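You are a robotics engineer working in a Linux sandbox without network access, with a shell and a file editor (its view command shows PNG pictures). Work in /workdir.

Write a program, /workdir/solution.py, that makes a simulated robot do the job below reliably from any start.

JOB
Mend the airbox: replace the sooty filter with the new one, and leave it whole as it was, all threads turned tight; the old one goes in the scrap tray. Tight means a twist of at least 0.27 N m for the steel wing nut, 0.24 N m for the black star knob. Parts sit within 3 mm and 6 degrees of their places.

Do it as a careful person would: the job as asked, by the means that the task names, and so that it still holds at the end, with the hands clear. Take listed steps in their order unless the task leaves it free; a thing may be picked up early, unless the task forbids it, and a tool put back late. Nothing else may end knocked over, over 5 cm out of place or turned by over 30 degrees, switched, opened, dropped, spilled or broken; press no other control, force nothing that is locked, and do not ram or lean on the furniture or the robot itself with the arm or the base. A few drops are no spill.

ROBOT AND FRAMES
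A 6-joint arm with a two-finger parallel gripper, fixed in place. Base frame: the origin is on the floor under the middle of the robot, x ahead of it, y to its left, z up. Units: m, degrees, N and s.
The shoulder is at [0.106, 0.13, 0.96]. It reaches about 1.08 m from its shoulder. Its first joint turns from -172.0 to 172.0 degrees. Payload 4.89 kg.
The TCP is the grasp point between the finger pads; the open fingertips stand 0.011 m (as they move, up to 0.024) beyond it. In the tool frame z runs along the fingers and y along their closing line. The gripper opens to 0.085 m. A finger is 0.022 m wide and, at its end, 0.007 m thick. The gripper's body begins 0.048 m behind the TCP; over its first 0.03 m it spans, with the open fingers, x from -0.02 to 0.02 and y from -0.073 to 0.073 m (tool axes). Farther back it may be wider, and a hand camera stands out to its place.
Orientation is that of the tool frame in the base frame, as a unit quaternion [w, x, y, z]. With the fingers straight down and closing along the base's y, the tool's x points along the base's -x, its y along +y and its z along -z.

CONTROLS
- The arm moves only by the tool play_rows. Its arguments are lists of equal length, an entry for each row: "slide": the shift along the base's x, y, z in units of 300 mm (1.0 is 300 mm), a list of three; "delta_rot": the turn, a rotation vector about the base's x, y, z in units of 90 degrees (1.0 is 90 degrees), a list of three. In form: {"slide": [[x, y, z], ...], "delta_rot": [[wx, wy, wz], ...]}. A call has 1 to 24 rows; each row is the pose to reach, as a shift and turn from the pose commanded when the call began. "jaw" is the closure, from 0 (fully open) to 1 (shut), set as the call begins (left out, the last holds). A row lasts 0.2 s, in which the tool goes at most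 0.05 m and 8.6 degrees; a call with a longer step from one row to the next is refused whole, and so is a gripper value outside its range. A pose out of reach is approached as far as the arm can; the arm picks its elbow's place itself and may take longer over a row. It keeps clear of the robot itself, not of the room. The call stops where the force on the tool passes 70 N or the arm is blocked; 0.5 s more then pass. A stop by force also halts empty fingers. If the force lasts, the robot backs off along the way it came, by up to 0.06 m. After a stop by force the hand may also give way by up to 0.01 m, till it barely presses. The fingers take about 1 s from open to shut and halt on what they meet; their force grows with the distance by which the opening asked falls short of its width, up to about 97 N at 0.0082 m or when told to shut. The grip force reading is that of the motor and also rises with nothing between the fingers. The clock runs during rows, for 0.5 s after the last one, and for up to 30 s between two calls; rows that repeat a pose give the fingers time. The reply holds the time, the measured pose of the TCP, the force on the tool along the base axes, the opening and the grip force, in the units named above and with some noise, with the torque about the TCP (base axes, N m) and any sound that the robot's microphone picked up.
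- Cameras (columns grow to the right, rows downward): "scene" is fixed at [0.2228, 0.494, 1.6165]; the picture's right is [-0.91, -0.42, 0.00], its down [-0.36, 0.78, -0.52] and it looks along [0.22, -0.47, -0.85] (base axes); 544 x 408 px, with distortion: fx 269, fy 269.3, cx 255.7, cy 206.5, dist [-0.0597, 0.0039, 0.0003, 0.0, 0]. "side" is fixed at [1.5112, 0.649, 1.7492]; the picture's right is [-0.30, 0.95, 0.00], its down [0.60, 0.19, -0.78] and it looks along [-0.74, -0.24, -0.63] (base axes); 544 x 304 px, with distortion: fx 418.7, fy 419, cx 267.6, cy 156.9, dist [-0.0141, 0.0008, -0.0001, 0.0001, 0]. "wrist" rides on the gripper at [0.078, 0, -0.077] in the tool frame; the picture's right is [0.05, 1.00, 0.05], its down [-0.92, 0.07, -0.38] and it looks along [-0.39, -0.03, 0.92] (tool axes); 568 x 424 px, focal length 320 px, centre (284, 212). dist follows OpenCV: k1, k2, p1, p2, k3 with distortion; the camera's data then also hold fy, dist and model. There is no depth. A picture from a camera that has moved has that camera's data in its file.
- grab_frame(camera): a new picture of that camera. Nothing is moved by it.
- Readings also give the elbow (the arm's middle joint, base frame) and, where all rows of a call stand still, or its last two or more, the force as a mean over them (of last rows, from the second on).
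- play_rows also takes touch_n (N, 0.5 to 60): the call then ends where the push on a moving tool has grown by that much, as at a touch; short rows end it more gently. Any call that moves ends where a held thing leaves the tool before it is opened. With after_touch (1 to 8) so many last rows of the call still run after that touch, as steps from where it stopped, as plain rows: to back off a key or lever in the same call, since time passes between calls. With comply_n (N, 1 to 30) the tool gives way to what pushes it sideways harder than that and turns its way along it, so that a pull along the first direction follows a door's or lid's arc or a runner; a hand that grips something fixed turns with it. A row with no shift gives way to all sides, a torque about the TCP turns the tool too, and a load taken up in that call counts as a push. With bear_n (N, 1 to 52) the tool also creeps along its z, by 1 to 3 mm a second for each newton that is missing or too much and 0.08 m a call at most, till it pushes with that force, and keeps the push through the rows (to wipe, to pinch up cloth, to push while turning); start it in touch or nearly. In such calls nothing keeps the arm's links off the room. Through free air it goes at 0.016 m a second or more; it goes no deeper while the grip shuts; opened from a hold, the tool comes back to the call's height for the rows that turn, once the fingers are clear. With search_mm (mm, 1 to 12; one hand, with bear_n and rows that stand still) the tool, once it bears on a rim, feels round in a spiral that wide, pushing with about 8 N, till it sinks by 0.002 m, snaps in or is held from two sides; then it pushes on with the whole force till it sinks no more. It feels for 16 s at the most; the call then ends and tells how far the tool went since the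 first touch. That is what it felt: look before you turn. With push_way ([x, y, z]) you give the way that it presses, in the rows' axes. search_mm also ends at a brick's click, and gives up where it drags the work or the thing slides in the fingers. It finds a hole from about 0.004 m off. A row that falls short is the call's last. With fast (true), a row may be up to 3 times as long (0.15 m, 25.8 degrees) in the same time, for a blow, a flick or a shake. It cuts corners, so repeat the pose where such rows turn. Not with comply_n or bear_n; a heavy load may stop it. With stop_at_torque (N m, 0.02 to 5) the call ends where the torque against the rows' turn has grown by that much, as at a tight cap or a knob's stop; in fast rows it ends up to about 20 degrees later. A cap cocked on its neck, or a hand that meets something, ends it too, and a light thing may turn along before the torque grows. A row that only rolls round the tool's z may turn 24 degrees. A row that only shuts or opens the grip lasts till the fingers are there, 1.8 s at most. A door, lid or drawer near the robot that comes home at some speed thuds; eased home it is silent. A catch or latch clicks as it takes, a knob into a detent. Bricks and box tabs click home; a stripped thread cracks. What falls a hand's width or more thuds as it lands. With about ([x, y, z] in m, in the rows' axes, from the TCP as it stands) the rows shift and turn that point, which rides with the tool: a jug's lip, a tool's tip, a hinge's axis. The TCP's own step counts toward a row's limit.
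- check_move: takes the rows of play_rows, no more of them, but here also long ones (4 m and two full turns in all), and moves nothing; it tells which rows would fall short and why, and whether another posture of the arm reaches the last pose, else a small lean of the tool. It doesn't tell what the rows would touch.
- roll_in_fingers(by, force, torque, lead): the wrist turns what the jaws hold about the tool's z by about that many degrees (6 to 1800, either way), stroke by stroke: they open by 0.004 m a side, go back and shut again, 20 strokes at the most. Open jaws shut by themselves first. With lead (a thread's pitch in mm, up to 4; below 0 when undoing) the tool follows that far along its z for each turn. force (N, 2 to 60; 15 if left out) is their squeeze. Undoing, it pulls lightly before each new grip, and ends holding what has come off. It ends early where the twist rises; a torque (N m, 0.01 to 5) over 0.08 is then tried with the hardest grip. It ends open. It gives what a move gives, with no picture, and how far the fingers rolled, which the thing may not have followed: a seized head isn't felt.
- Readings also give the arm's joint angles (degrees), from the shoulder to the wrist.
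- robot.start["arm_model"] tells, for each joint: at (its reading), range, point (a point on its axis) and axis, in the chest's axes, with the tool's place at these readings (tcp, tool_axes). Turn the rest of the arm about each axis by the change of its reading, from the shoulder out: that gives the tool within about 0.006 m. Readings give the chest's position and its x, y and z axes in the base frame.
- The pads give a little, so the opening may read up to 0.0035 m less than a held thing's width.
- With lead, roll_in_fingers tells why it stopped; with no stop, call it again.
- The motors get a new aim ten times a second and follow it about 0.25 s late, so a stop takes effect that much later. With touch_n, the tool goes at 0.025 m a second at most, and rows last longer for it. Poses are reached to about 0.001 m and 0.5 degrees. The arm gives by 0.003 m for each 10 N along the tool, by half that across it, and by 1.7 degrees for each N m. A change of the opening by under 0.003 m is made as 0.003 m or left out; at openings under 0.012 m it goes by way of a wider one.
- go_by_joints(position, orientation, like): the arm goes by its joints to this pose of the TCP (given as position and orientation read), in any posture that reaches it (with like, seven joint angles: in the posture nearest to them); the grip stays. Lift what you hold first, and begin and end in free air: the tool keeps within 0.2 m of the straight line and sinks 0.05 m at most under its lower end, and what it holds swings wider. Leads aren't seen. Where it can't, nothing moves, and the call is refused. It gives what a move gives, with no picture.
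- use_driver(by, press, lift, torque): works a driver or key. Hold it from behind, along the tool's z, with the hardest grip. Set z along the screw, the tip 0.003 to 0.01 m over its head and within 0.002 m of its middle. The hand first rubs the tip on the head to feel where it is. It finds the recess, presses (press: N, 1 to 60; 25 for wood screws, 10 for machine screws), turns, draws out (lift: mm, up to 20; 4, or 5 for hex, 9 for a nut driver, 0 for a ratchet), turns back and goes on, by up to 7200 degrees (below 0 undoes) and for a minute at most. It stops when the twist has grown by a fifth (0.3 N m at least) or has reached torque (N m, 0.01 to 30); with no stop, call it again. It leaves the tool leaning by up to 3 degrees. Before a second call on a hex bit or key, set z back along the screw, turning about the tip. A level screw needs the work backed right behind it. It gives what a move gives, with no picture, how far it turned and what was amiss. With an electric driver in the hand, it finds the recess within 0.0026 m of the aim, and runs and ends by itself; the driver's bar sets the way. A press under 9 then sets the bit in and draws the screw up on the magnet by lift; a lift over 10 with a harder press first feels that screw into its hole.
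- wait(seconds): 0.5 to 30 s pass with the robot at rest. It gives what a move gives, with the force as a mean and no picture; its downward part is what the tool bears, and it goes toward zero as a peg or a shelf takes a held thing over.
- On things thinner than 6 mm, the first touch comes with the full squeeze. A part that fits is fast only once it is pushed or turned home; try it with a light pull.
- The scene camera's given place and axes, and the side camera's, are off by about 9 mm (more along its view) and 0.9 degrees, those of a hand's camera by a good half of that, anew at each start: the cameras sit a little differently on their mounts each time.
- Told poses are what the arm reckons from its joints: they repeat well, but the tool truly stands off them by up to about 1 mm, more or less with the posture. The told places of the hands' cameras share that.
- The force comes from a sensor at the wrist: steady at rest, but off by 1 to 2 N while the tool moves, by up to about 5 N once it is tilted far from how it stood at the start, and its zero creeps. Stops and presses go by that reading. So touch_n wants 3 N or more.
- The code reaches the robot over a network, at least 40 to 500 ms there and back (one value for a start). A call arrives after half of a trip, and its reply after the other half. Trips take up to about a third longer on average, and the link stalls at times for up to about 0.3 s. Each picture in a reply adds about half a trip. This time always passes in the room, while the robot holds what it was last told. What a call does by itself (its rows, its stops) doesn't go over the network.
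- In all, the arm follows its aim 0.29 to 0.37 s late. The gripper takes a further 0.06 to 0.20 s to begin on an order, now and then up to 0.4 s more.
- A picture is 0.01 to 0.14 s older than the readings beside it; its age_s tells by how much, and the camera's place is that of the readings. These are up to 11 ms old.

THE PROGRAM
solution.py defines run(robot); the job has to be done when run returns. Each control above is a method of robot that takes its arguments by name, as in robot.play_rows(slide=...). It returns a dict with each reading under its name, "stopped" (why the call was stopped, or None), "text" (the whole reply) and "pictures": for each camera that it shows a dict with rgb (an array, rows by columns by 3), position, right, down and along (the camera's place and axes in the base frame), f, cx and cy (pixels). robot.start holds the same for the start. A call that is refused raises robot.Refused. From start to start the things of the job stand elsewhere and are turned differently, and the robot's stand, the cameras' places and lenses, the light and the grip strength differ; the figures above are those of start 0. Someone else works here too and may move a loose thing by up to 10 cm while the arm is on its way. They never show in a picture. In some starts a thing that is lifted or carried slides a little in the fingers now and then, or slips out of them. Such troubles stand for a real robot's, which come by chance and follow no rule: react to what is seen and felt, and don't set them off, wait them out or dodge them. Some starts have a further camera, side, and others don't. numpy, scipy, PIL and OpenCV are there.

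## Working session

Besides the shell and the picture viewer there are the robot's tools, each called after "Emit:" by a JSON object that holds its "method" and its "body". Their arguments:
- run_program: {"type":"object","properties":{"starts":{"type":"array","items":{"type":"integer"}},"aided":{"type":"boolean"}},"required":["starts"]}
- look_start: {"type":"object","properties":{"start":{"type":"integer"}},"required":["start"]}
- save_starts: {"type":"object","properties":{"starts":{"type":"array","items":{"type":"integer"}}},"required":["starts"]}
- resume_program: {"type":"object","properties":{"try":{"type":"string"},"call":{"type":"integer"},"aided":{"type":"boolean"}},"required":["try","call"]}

Start 0 reads:
time_s: 0.0
position: [0.507, -0.0143, 1.202]
orientation: [0.0, 0.0, 1.0, 0.0]
force: [-0.2, 0.4, -0.3]
moment: [-0.05, -0.01, 0.0]
opening: 0.0852
finger_force: 0.0
joint angles: [-19.3, -8.1, 0.0, 88.8, 80.6, 90.0, -19.3]
elbow: [0.0059, 0.0259, 1.381]
chest position: [-0.0, -0.0, 0.9599]
chest axes: [[1.0, 0.0003, 0.0], [-0.0003, 1.0, 0.0], [0.0, 0.0, 1.0]]
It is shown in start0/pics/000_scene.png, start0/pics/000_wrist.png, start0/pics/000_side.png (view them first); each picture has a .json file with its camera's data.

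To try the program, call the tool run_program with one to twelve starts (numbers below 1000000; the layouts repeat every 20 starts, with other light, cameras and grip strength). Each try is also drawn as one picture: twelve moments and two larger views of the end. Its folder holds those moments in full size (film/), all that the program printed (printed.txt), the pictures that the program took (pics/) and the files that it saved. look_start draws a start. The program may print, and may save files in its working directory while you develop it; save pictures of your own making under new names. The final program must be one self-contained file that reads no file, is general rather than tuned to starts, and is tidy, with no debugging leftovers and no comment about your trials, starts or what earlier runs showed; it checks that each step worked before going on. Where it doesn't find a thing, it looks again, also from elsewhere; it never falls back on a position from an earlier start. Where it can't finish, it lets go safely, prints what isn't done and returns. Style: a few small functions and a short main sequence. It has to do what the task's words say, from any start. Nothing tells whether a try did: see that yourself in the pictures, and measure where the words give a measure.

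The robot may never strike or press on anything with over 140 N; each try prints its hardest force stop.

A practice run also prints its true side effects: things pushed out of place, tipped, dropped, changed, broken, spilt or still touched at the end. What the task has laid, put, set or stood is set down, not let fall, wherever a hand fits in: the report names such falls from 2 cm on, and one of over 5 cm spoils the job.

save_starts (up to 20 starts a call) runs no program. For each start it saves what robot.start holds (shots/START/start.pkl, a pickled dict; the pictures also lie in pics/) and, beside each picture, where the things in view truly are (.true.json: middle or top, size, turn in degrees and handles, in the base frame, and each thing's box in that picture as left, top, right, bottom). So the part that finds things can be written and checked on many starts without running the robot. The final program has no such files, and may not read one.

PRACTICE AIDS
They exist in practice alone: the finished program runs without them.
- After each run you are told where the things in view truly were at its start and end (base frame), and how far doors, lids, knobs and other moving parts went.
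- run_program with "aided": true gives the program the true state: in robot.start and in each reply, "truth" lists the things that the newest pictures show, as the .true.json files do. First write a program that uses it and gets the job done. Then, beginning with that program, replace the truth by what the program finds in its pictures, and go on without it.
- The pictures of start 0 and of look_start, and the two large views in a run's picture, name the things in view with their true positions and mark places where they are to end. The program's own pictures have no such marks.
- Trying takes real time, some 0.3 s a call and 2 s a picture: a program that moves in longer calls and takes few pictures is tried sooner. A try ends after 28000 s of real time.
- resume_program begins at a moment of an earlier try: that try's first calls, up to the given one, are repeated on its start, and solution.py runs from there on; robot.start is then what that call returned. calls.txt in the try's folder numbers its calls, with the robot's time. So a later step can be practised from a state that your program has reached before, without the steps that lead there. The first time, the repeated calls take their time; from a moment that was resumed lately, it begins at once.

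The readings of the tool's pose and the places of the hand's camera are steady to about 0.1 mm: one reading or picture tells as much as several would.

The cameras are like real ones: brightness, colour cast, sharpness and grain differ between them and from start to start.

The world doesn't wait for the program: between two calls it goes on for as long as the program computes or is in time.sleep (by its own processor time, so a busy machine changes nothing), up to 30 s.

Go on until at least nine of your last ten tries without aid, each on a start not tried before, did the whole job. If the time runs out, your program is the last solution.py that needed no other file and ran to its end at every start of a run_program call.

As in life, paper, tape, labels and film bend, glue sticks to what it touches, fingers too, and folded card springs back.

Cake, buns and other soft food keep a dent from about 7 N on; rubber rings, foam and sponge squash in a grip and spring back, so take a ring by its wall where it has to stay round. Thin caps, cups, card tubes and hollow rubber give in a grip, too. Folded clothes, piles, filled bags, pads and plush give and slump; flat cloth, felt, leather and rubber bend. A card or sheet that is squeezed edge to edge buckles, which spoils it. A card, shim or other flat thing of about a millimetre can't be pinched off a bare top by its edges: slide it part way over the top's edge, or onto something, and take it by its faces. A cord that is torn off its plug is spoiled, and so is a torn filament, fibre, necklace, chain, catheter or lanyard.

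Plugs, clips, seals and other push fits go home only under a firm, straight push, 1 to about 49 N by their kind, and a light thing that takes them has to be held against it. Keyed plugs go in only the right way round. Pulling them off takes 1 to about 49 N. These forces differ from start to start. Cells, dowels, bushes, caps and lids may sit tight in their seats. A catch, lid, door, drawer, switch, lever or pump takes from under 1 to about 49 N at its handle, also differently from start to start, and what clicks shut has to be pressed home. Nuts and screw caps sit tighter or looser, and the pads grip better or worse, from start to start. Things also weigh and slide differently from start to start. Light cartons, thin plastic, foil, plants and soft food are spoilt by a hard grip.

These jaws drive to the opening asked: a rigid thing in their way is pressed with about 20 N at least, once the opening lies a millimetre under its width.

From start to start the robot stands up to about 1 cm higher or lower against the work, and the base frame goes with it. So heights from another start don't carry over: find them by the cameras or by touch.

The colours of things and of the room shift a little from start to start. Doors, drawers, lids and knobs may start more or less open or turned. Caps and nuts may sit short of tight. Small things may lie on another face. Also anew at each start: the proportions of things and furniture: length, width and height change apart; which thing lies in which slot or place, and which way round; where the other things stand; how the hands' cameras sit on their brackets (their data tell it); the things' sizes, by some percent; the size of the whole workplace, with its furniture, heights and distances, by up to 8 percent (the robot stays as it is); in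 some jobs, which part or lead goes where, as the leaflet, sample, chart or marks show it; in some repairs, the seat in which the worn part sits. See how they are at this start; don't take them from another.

```bash
cd /workdir; ls -laR . | head -50; for f in start0/pics/*.json; do echo $f; cat $f; echo; done; nproc; python3 -V
```

```text
.:
total 16
drwxr-xr-x  4 agent agent 4096 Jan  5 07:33 .
drwxr-xr-x 22 root  root  4096 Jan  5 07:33 ..
drwxr-xr-x  2 agent agent 4096 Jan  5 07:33 pics
drwxr-xr-x  3 agent agent 4096 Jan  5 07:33 start0

./pics:
total 8
drwxr-xr-x 2 agent agent 4096 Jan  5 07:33 .
drwxr-xr-x 4 agent agent 4096 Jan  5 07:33 ..

./start0:
total 12
drwxr-xr-x 3 agent agent 4096 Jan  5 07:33 .
drwxr-xr-x 4 agent agent 4096 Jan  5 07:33 ..
drwxr-xr-x 2 agent agent 4096 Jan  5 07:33 pics

./start0/pics:
total 964
drwxr-xr-x 2 agent agent   4096 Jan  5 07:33 .
drwxr-xr-x 3 agent agent   4096 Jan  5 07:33 ..
-rw-r--r-- 1 agent agent    272 Jan  1  1970 000_scene.json
-rw-r--r-- 1 agent agent 341745 Jan  1  1970 000_scene.png
-rw-r--r-- 1 agent agent    276 Jan  1  1970 000_side.json
-rw-r--r-- 1 agent agent 254698 Jan  1  1970 000_side.png
-rw-r--r-- 1 agent agent    201 Jan  1  1970 000_wrist.json
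-rw-r--r-- 1 agent agent 361816 Jan  1  1970 000_wrist.png
start0/pics/000_scene.json
{"position": [0.2228, 0.494, 1.6165], "right": [-0.9072, -0.4207, 0.0], "down": [-0.3596, 0.7753, -0.5192], "along": [0.2185, -0.471, -0.8546], "f": 269.0, "cx": 255.7, "cy": 206.5, "fy": 269.3, "dist": [-0.0597, 0.0039, 0.0003, 0.0, 0], "model": "radial", "age_s": 0.089}
start0/pics/000_side.json
{"position": [1.5112, 0.649, 1.7492], "right": [-0.3017, 0.9534, 0.0], "down": [0.5961, 0.1886, -0.7805], "along": [-0.7441, -0.2355, -0.6252], "f": 418.7, "cx": 267.6, "cy": 156.9, "fy": 419.0, "dist": [-0.0141, 0.0008, -0.0001, 0.0001, 0], "model": "radial", "age_s": 0.084}
start0/pics/000_wrist.json
{"position": [0.4294, -0.0148, 1.2768], "right": [-0.0529, 0.9971, -0.0544], "down": [0.9207, 0.0697, 0.3839], "along": [0.3867, -0.0298, -0.9217], "f": 319.7, "cx": 284.0, "cy": 212.0, "age_s": 0.022}
2
Python 3.13.15
```

View /workdir/start0/pics/000_scene.png

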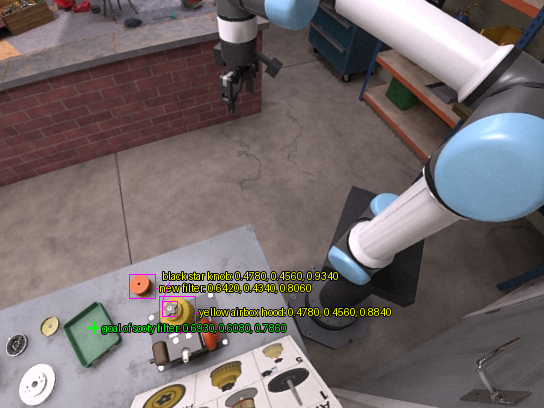

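View /workdir/start0/pics/000_wrist.png

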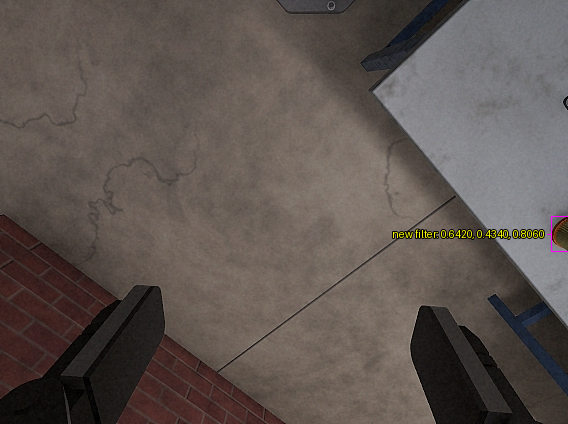

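View /workdir/start0/pics/000_side.png

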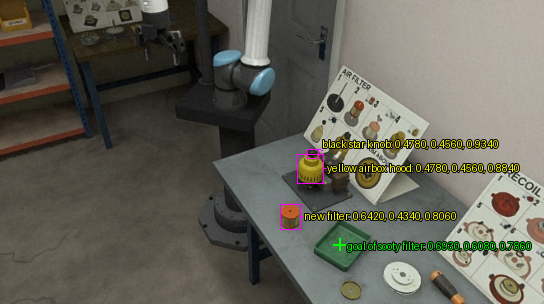

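Emit:
{"method": "save_starts", "body": {"starts": [0,1,2,3,4,5,6,7,8,9,10,11,12,13,14,15,16,17,18,19]}}

```text
shots/0: start.pkl, pics/000_scene.true.json, pics/000_wrist.true.json, pics/000_side.true.json
shots/1: start.pkl, pics/000_scene.true.json, pics/000_wrist.true.json, pics/000_side.true.json
shots/2: start.pkl, pics/000_scene.true.json, pics/000_wrist.true.json, pics/000_side.true.json
shots/3: start.pkl, pics/000_scene.true.json, pics/000_wrist.true.json, pics/000_side.true.json
shots/4: start.pkl, pics/000_scene.true.json, pics/000_wrist.true.json, pics/000_side.true.json
shots/5: start.pkl, pics/000_scene.true.json, pics/000_wrist.true.json, pics/000_side.true.json
shots/6: start.pkl, pics/000_scene.true.json, pics/000_wrist.true.json, pics/000_side.true.json
shots/7: start.pkl, pics/000_scene.true.json, pics/000_wrist.true.json, pics/000_side.true.json
shots/8: start.pkl, pics/000_scene.true.json, pics/000_wrist.true.json, pics/000_side.true.json
shots/9: start.pkl, pics/000_scene.true.json, pics/000_wrist.true.json, pics/000_side.true.json
shots/10: start.pkl, pics/000_scene.true.json, pics/000_wrist.true.json, pics/000_side.true.json
shots/11: start.pkl, pics/000_scene.true.json, pics/000_wrist.true.json, pics/000_side.true.json
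shots/12: start.pkl, pics/000_scene.true.json, pics/000_wrist.true.json, pics/000_side.true.json
shots/13: start.pkl, pics/000_scene.true.json, pics/000_wrist.true.json, pics/000_side.true.json
shots/14: start.pkl, pics/000_scene.true.json, pics/000_wrist.true.json, pics/000_side.true.json
shots/15: start.pkl, pics/000_scene.true.json, pics/000_wrist.true.json, pics/000_side.true.json
shots/16: start.pkl, pics/000_scene.true.json, pics/000_wrist.true.json, pics/000_side.true.json
shots/17: start.pkl, pics/000_scene.true.json, pics/000_wrist.true.json, pics/000_side.true.json
shots/18: start.pkl, pics/000_scene.true.json, pics/000_wrist.true.json, pics/000_side.true.json
shots/19: start.pkl, pics/000_scene.true.json, pics/000_wrist.true.json, pics/000_side.true.json
```

```bash
cd /workdir; ls -R shots/0; cat shots/0/pics/*.true.json; python3 -c "
import pickle
d=pickle.load(open('shots/0/start.pkl','rb'))
for k,v in d.items():
    if k=='pictures':
        for c,p in v.items(): print(c,{a:(b.shape if hasattr(b,'shape') else b) for a,b in p.items()})
    else: print(k,v)
"
```

```text
shots/0:
pics
start.pkl

shots/0/pics:
000_scene.json
000_scene.png
000_scene.true.json
000_side.json
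000_side.png
000_side.true.json
000_wrist.json
000_wrist.png
000_wrist.true.json
{"time_s": 0.0, "things": [{"name": "new filter", "centre": [0.642, 0.434, 0.806], "size": [0.059, 0.059, 0.05], "yaw": -89.0, "tilt": 0, "foot_top_z": [0.782, 0.831], "box": [129, 274, 155, 298]}, {"name": "yellow airbox hood", "centre": [0.478, 0.456, 0.884], "size": [0.082, 0.082, 0.082], "yaw": 47.0, "tilt": 0, "foot_top_z": [0.843, 0.925], "box": [159, 296, 195, 332]}, {"name": "black star knob", "centre": [0.478, 0.456, 0.934], "size": [0.032, 0.031, 0.017], "yaw": 96.0, "tilt": 0, "foot_top_z": [0.926, 0.943], "box": [162, 301, 177, 316]}, {"name": "scrap", "top": [0.693, 0.608, 0.786], "size": [0.108, 0.138], "yaw": -112.0}]}{"time_s": 0.0, "things": [{"name": "new filter", "centre": [0.642, 0.434, 0.806], "size": [0.059, 0.059, 0.05], "yaw": -89.0, "tilt": 0, "foot_top_z": [0.782, 0.831], "box": [280, 204, 300, 229]}, {"name": "yellow airbox hood", "centre": [0.478, 0.456, 0.884], "size": [0.082, 0.082, 0.082], "yaw": 47.0, "tilt": 0, "foot_top_z": [0.843, 0.925], "box": [297, 154, 323, 183]}, {"name": "black star knob", "centre": [0.478, 0.456, 0.934], "size": [0.032, 0.031, 0.017], "yaw": 96.0, "tilt": 0, "foot_top_z": [0.926, 0.943], "box": [307, 149, 318, 158]}, {"name": "scrap", "top": [0.693, 0.608, 0.786], "size": [0.108, 0.138], "yaw": -112.0}]}{"time_s": 0.0, "things": [{"name": "new filter", "centre": [0.642, 0.434, 0.806], "size": [0.059, 0.059, 0.05], "yaw": -89.0, "tilt": 0, "foot_top_z": [0.782, 0.831], "box": [551, 216, 568, 251]}, {"name": "yellow airbox hood", "centre": [0.478, 0.456, 0.884], "size": [0.082, 0.082, 0.082], "yaw": 47.0, "tilt": 0, "foot_top_z": [0.843, 0.925]}, {"name": "black star knob", "centre": [0.478, 0.456, 0.934], "size": [0.032, 0.031, 0.017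], "yaw": 96.0, "tilt": 0, "foot_top_z": [0.926, 0.943]}, {"name": "scrap", "top": [0.693, 0.608, 0.786], "size": [0.108, 0.138], "yaw": -112.0}]}stopped None
text time_s: 0.0
position: [0.507, -0.0143, 1.202]
orientation: [0.0, 0.0, 1.0, 0.0]
force: [-0.2, 0.4, -0.3]
moment: [-0.05, -0.01, 0.0]
opening: 0.0852
finger_force: 0.0
joint angles: [-19.3, -8.1, 0.0, 88.8, 80.6, 90.0, -19.3]
elbow: [0.0059, 0.0259, 1.381]
chest position: [-0.0, -0.0, 0.9599]
chest axes: [[1.0, 0.0003, 0.0], [-0.0003, 1.0, 0.0], [0.0, 0.0, 1.0]]
time_s 0.0
position [0.507, -0.0143, 1.202]
orientation [0.0, 0.0, 1.0, 0.0]
force [-0.2, 0.4, -0.3]
moment [-0.05, -0.01, 0.0]
opening 0.0852
finger_force 0.0
joint angles [-19.3, -8.1, 0.0, 88.8, 80.6, 90.0, -19.3]
elbow [0.0059, 0.0259, 1.381]
chest position [-0.0, -0.0, 0.9599]
chest axes [[1.0, 0.0003, 0.0], [-0.0003, 1.0, 0.0], [0.0, 0.0, 1.0]]
scene {'position': (3,), 'right': (3,), 'down': (3,), 'along': (3,), 'f': 269.0, 'cx': 255.7, 'cy': 206.5, 'fy': 269.3, 'dist': (5,), 'model': 'radial', 'age_s': 0.089, 'rgb': (408, 544, 3)}
wrist {'position': (3,), 'right': (3,), 'down': (3,), 'along': (3,), 'f': 319.7, 'cx': 284.0, 'cy': 212.0, 'age_s': 0.022, 'rgb': (424, 568, 3)}
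side {'position': (3,), 'right': (3,), 'down': (3,), 'along': (3,), 'f': 418.7, 'cx': 267.6, 'cy': 156.9, 'fy': 419.0, 'dist': (5,), 'model': 'radial', 'age_s': 0.084, 'rgb': (304, 544, 3)}
arm_model {'at': [-19.3, -8.09, 0.0, 88.76, 80.64, 90.03, -19.3], 'range': [[-170.0, 170.0], [-95.0, 112.0], [0.0, 0.0], [2.0, 164.0], [-66.0, 273.0], [-170.0, 170.0], [-175.0, 175.0]], 'point': [[0.06, 0.0, 0.0], [0.1056, 0.1302, 0.0], [0.1056, 0.1302, 0.0], [0.0059, 0.0264, 0.4208], [0.3709, -0.1014, 0.4843], [0.4129, 0.0184, 0.4843], [0.5072, -0.0146, 0.3843]], 'axis': [[0.0, 0.0, 1.0], [0.3304, 0.9438, 0.0], [0.0, 0.0, 0.0], [0.3304, 0.9438, 0.0], [-0.3304, -0.9438, 0.0], [-0.9438, 0.3304, 0.0006], [-0.0007, -0.0003, -1.0]], 'slides': [False, False, False, False, False, False, False], 'tcp': [0.5071, -0.0147, 0.2422], 'tool_axes': [[-1.0, -0.0002, 0.0007], [-0.0002, 1.0, -0.0003], [-0.0007, -0.0003, -1.0]]}
```

```bash
cd /workdir; mkdir -p v; cat > montage.py <<'E'
import pickle,numpy as np,cv2
for cam in ['scene','side']:
  for part in range(2):
    ims=[]
    for s in range(part*10,part*10+10):
        d=pickle.load(open(f'shots/{s}/start.pkl','rb'))
        im=d['pictures'][cam]['rgb'][:,:,::-1].copy()
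        print(s,cam,im.shape,d['pictures'][cam]['position'],d['position'])
        im=cv2.resize(im,(544,408 if cam=='scene' else 304))
        cv2.putText(im,str(s),(5,25),0,1,(0,255,255),2)
        ims.append(im)
    while len(ims)<12: ims.append(ims[0]*0)
    cv2.imwrite(f'v/{cam}{part}.png',np.vstack([np.hstack(ims[i:i+3]) for i in range(0,12,3)]))
E
python3 montage.py
```

```text
0 scene (408, 544, 3) [0.2228 0.494  1.6165] [0.507, -0.0143, 1.202]
1 scene (408, 544, 3) [0.4065 0.6477 1.5599] [0.5826, 0.2739, 1.1119]
2 scene (408, 544, 3) [0.2249 0.4953 1.4369] [0.5239, 0.2882, 1.0322]
3 scene (408, 544, 3) [0.2205 0.4962 1.4598] [0.5195, 0.2103, 1.021]
4 scene (408, 544, 3) [0.3973 0.6446 1.7063] [0.034, 0.4731, 1.2393]
5 scene (408, 544, 3) [0.2215 0.6482 1.5012] [0.4205, 0.4482, 1.0967]
6 scene (408, 544, 3) [0.2228 0.6467 1.2167] [0.2752, 0.4918, 0.9657]
7 scene (408, 544, 3) [ 0.3959 -0.6407  1.3736] [0.4799, 0.4238, 1.1064]
8 scene (408, 544, 3) [0.4059 0.6466 1.5114] [0.5551, 0.2214, 1.0717]
9 scene (408, 544, 3) [0.4073 0.6477 1.5358] [0.5149, 0.2298, 1.1039]
10 scene (408, 544, 3) [0.2204 0.6451 1.4594] [0.5169, 0.2169, 0.9722]
11 scene (408, 544, 3) [0.3941 0.5004 1.5656] [-0.0988, 0.426, 1.2138]
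12 scene (408, 544, 3) [0.3981 0.6443 1.532 ] [0.5601, 0.0174, 1.0597]
13 scene (408, 544, 3) [0.2262 0.4952 1.3802] [0.3746, 0.2155, 1.0918]
14 scene (408, 544, 3) [0.3987 0.4963 1.6008] [0.6103, 0.1249, 1.1015]
15 scene (408, 544, 3) [ 0.2267 -0.4916  1.4712] [0.3049, 0.2407, 1.2801]
16 scene (408, 544, 3) [0.3983 0.6467 1.5533] [0.3905, 0.2945, 1.1573]
17 scene (408, 544, 3) [0.4038 0.4966 1.3229] [0.5182, 0.3597, 1.0679]
18 scene (408, 544, 3) [0.2277 0.6475 1.5173] [0.4995, 0.1408, 1.156]
19 scene (408, 544, 3) [ 0.0563 -0.6425  1.6296] [0.4681, 0.0762, 1.2651]
0 side (304, 544, 3) [1.5112 0.649  1.7492] [0.507, -0.0143, 1.202]
1 side (304, 544, 3) [1.2952 0.4367 1.4533] [0.5826, 0.2739, 1.1119]
2 side (304, 544, 3) [1.1435 0.403  1.3328] [0.5239, 0.2882, 1.0322]
3 side (304, 544, 3) [1.1302 0.374  1.5566] [0.5195, 0.2103, 1.021]
4 side (304, 544, 3) [1.2059 0.6851 1.5344] [0.034, 0.4731, 1.2393]
5 side (304, 544, 3) [1.0105 0.532  1.5603] [0.4205, 0.4482, 1.0967]
6 side (304, 544, 3) [ 0.3297 -0.0723  1.244 ] [0.2752, 0.4918, 0.9657]
7 side (304, 544, 3) [1.1672 0.39   1.5062] [0.4799, 0.4238, 1.1064]
8 side (304, 544, 3) [1.175  0.4161 1.4331] [0.5551, 0.2214, 1.0717]
9 side (304, 544, 3) [1.2874 0.6783 1.8893] [0.5149, 0.2298, 1.1039]
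10 side (304, 544, 3) [1.1241 0.6794 1.7347] [0.5169, 0.2169, 0.9722]
11 side (304, 544, 3) [1.0277 0.5788 1.7097] [-0.0988, 0.426, 1.2138]
12 side (304, 544, 3) [1.616  0.6101 1.565 ] [0.5601, 0.0174, 1.0597]
13 side (304, 544, 3) [1.0809 0.4252 1.6056] [0.3746, 0.2155, 1.0918]
14 side (304, 544, 3) [1.1891 0.5565 1.4658] [0.6103, 0.1249, 1.1015]
15 side (304, 544, 3) [0.8045 0.8332 1.7795] [0.3049, 0.2407, 1.2801]
16 side (304, 544, 3) [1.1361 0.723  1.5031] [0.3905, 0.2945, 1.1573]
17 side (304, 544, 3) [ 0.2557 -0.2907  1.2844] [0.5182, 0.3597, 1.0679]
18 side (304, 544, 3) [1.2193 0.3191 1.4311] [0.4995, 0.1408, 1.156]
19 side (304, 544, 3) [1.1081 0.7311 1.4812] [0.4681, 0.0762, 1.2651]
```

View /workdir/v/scene0.png

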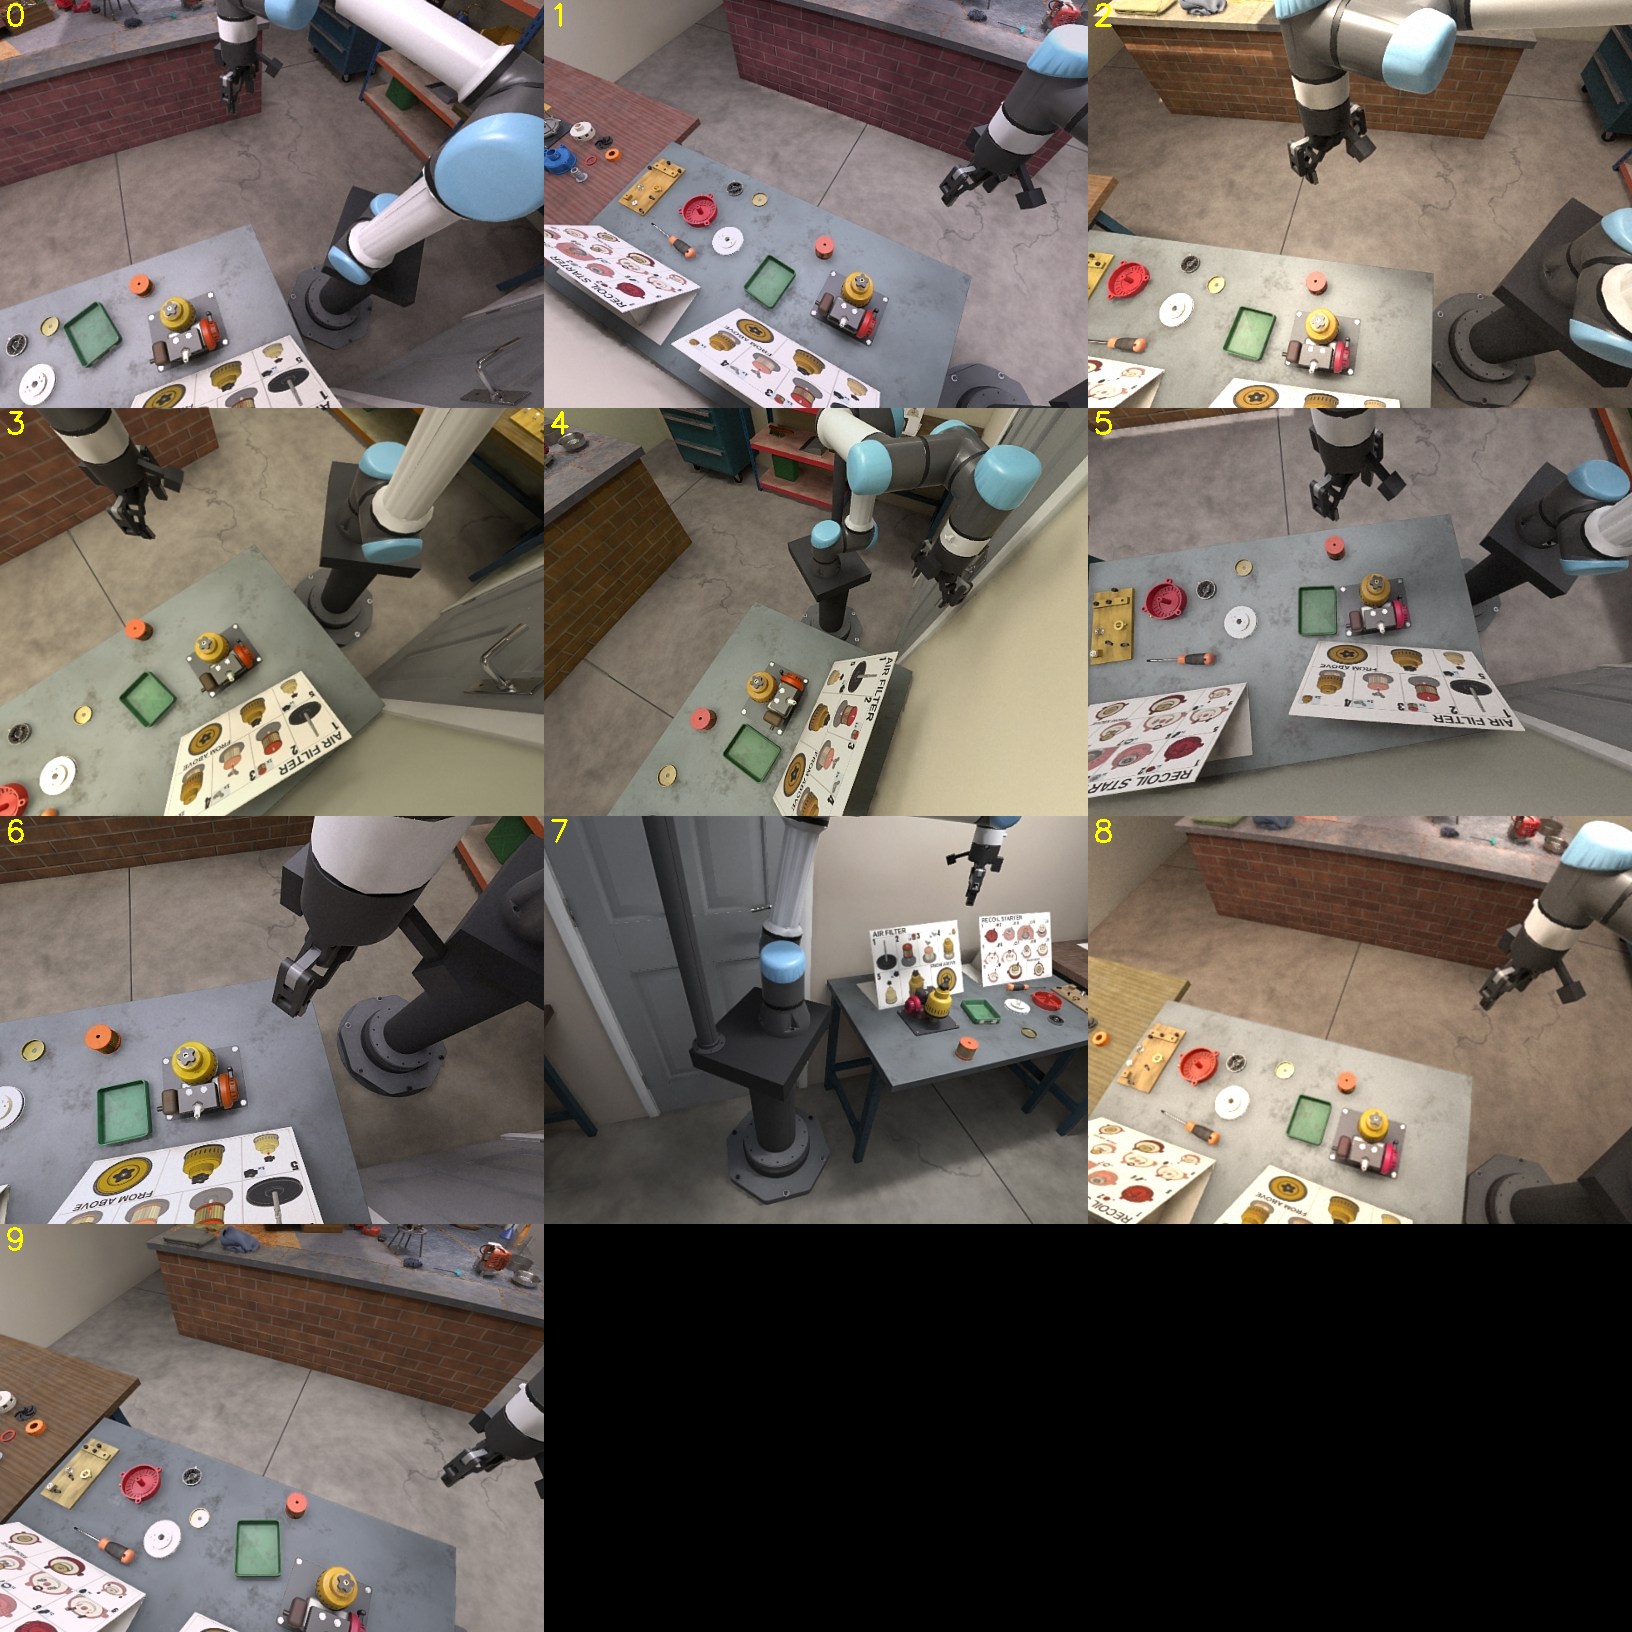

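View /workdir/v/scene1.png

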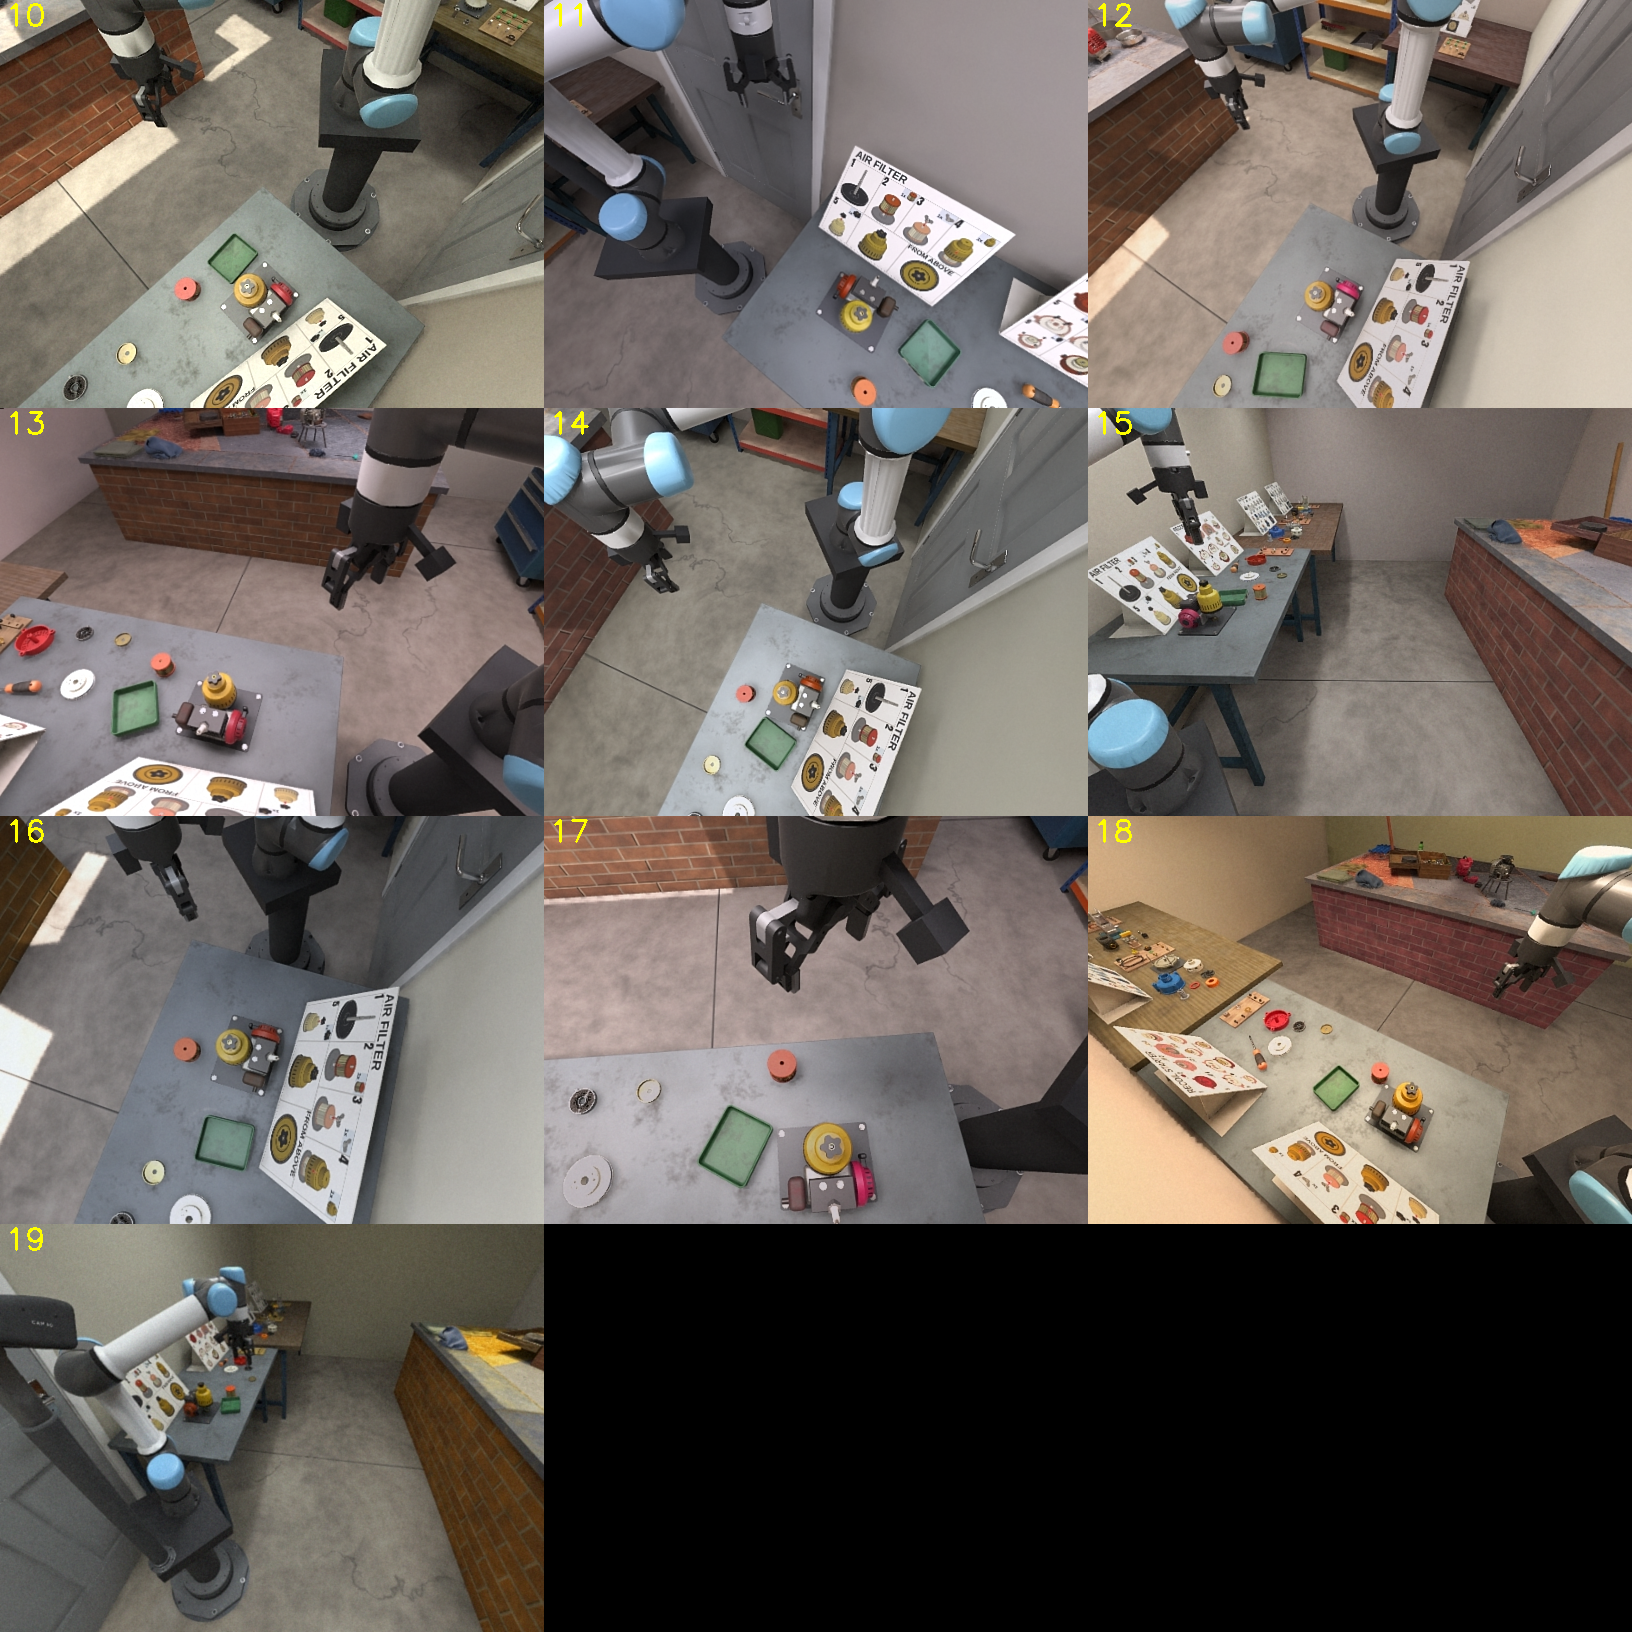

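View /workdir/v/side0.png

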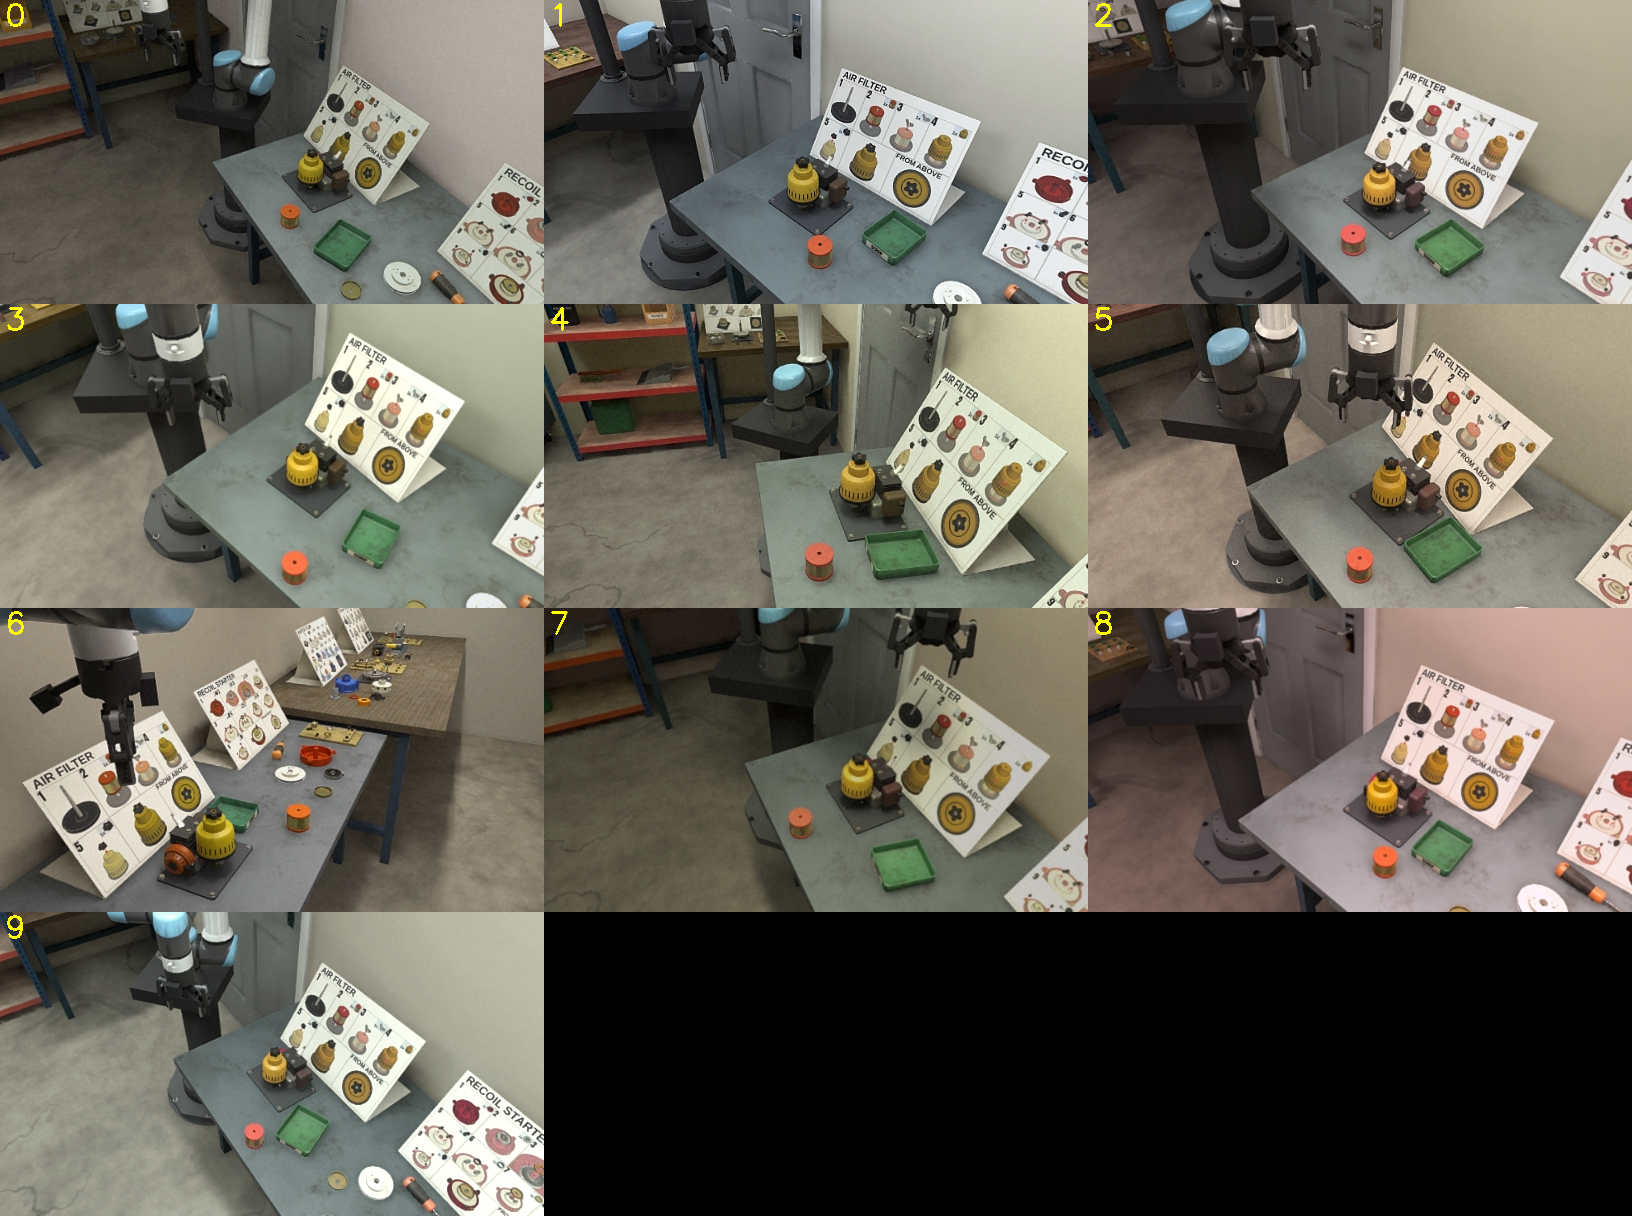

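View /workdir/v/side1.png

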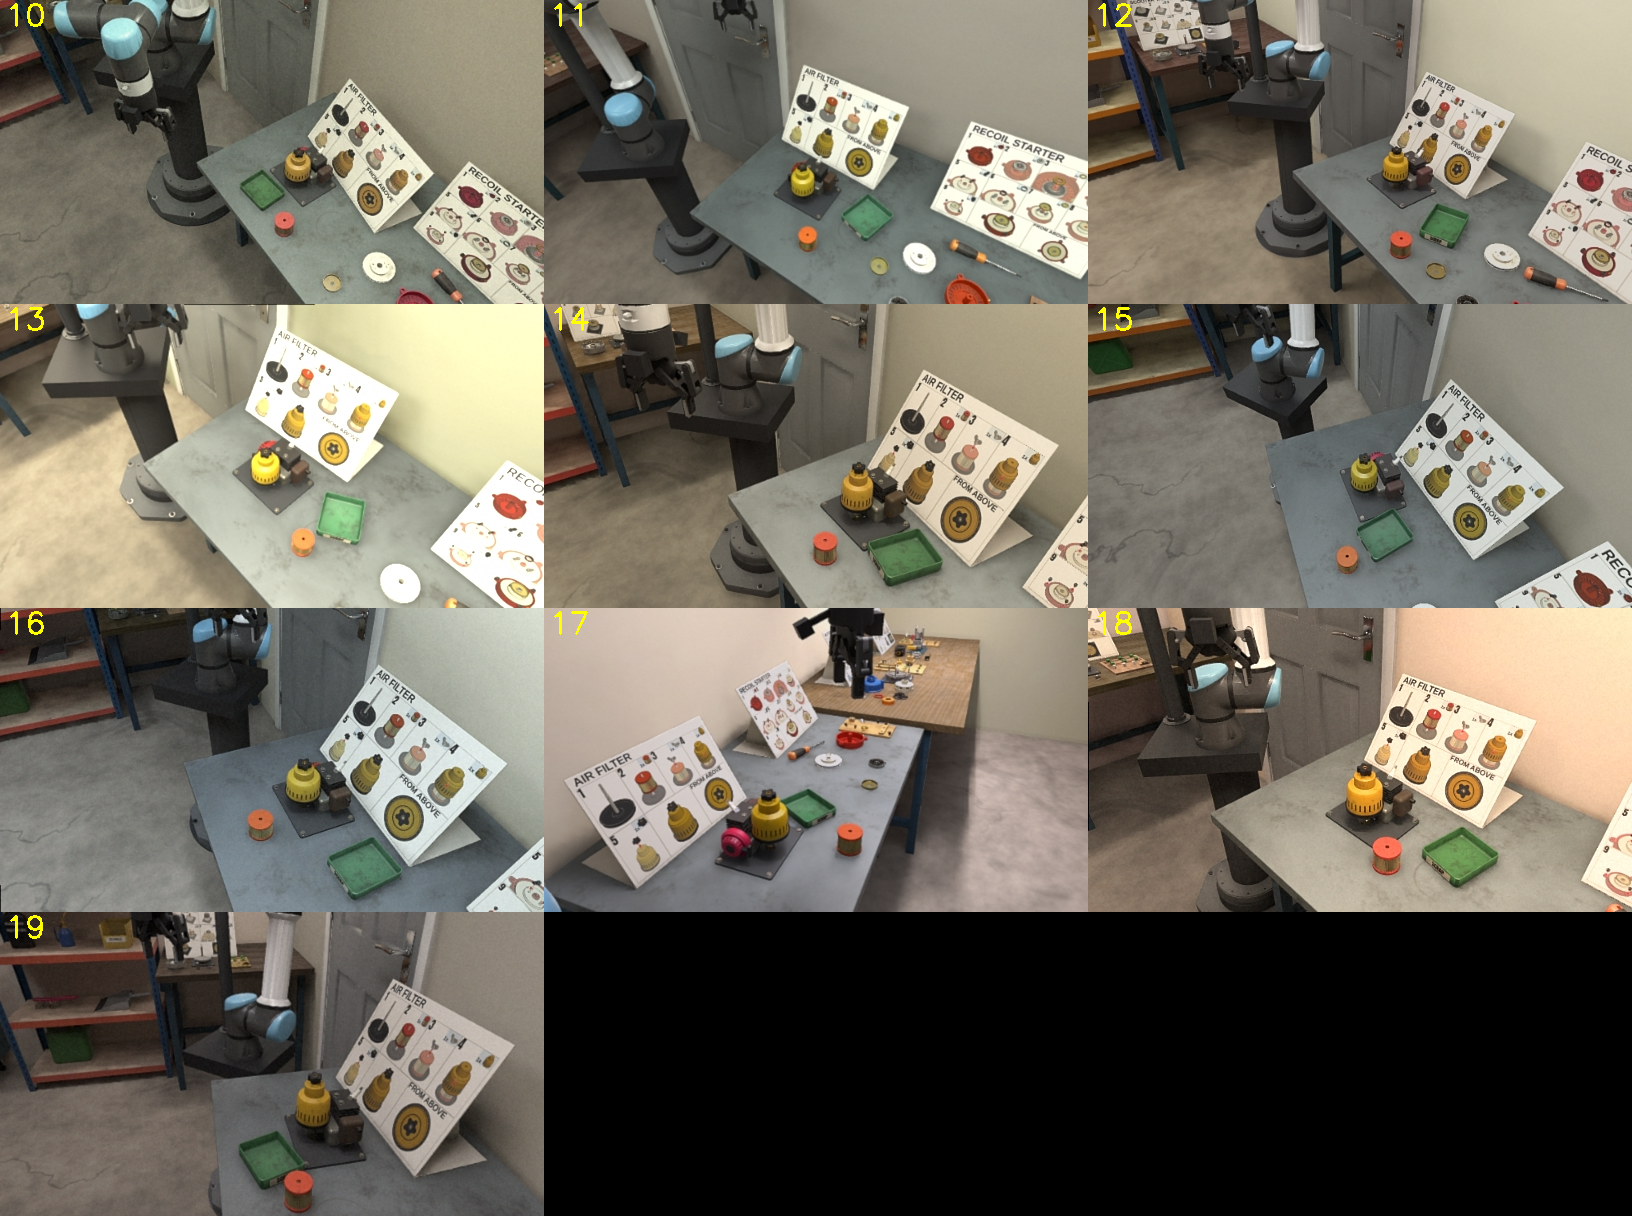

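```bash
cd /workdir; cat > truths.py <<'E'
import json,glob,numpy as np
def truth(s):
    T={}
    for f in glob.glob(f'shots/{s}/pics/*.true.json'):
        for t in json.load(open(f))['things']:
            T.setdefault(t['name'],t)
    return T
if __name__=='__main__':
  for s in range(20):
    print(s, ' | '.join(f"{n.split()[-1]} {t.get('centre',t.get('top'))} {t['size']} {t['yaw']:.0f}" for n,t in truth(s).items()).replace(', ',','))
E
python3 truths.py
```

```text
0 filter [0.642,0.434,0.806] [0.059,0.059,0.05] -89 | hood [0.478,0.456,0.884] [0.082,0.082,0.082] 47 | knob [0.478,0.456,0.934] [0.032,0.031,0.017] 96 | scrap [0.693,0.608,0.786] [0.108,0.138] -112
1 filter [0.711,0.496,0.749] [0.054,0.054,0.049] -71 | hood [0.555,0.468,0.825] [0.076,0.076,0.081] 43 | knob [0.555,0.468,0.876] [0.03,0.029,0.017] 40 | scrap [0.672,0.67,0.729] [0.092,0.113] 37
2 filter [0.508,0.409,0.638] [0.055,0.055,0.043] -139 | hood [0.398,0.473,0.707] [0.077,0.077,0.072] 39 | knob [0.398,0.473,0.752] [0.031,0.029,0.015] -93 | scrap [0.527,0.619,0.62] [0.096,0.112] 34
3 filter [0.669,0.396,0.705] [0.057,0.057,0.05] -86 | hood [0.426,0.424,0.782] [0.079,0.079,0.082] 45 | knob [0.426,0.424,0.832] [0.031,0.03,0.017] -9 | scrap [0.592,0.58,0.684] [0.096,0.115] 57Traceback (most recent call last):
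  File "/workdir/truths.py", line 10, in <module>
    print(s, ' | '.join(f"{n.split()[-1]} {t.get('centre',t.get('top'))} {t['size']} {t['yaw']:.0f}" for n,t in truth(s).items()).replace(', ',','))
             ~~~~~~~~~~^^^^^^^^^^^^^^^^^^^^^^^^^^^^^^^^^^^^^^^^^^^^^^^^^^^^^^^^^^^^^^^^^^^^^^^^^^^^^^^^^^^^^^^^^^^^^^^^^^^^^^^^^^
  File "/workdir/truths.py", line 10, in <genexpr>
    print(s, ' | '.join(f"{n.split()[-1]} {t.get('centre',t.get('top'))} {t['size']} {t['yaw']:.0f}" for n,t in truth(s).items()).replace(', ',','))
                                                                          ~^^^^^^^^
KeyError: 'size'
```

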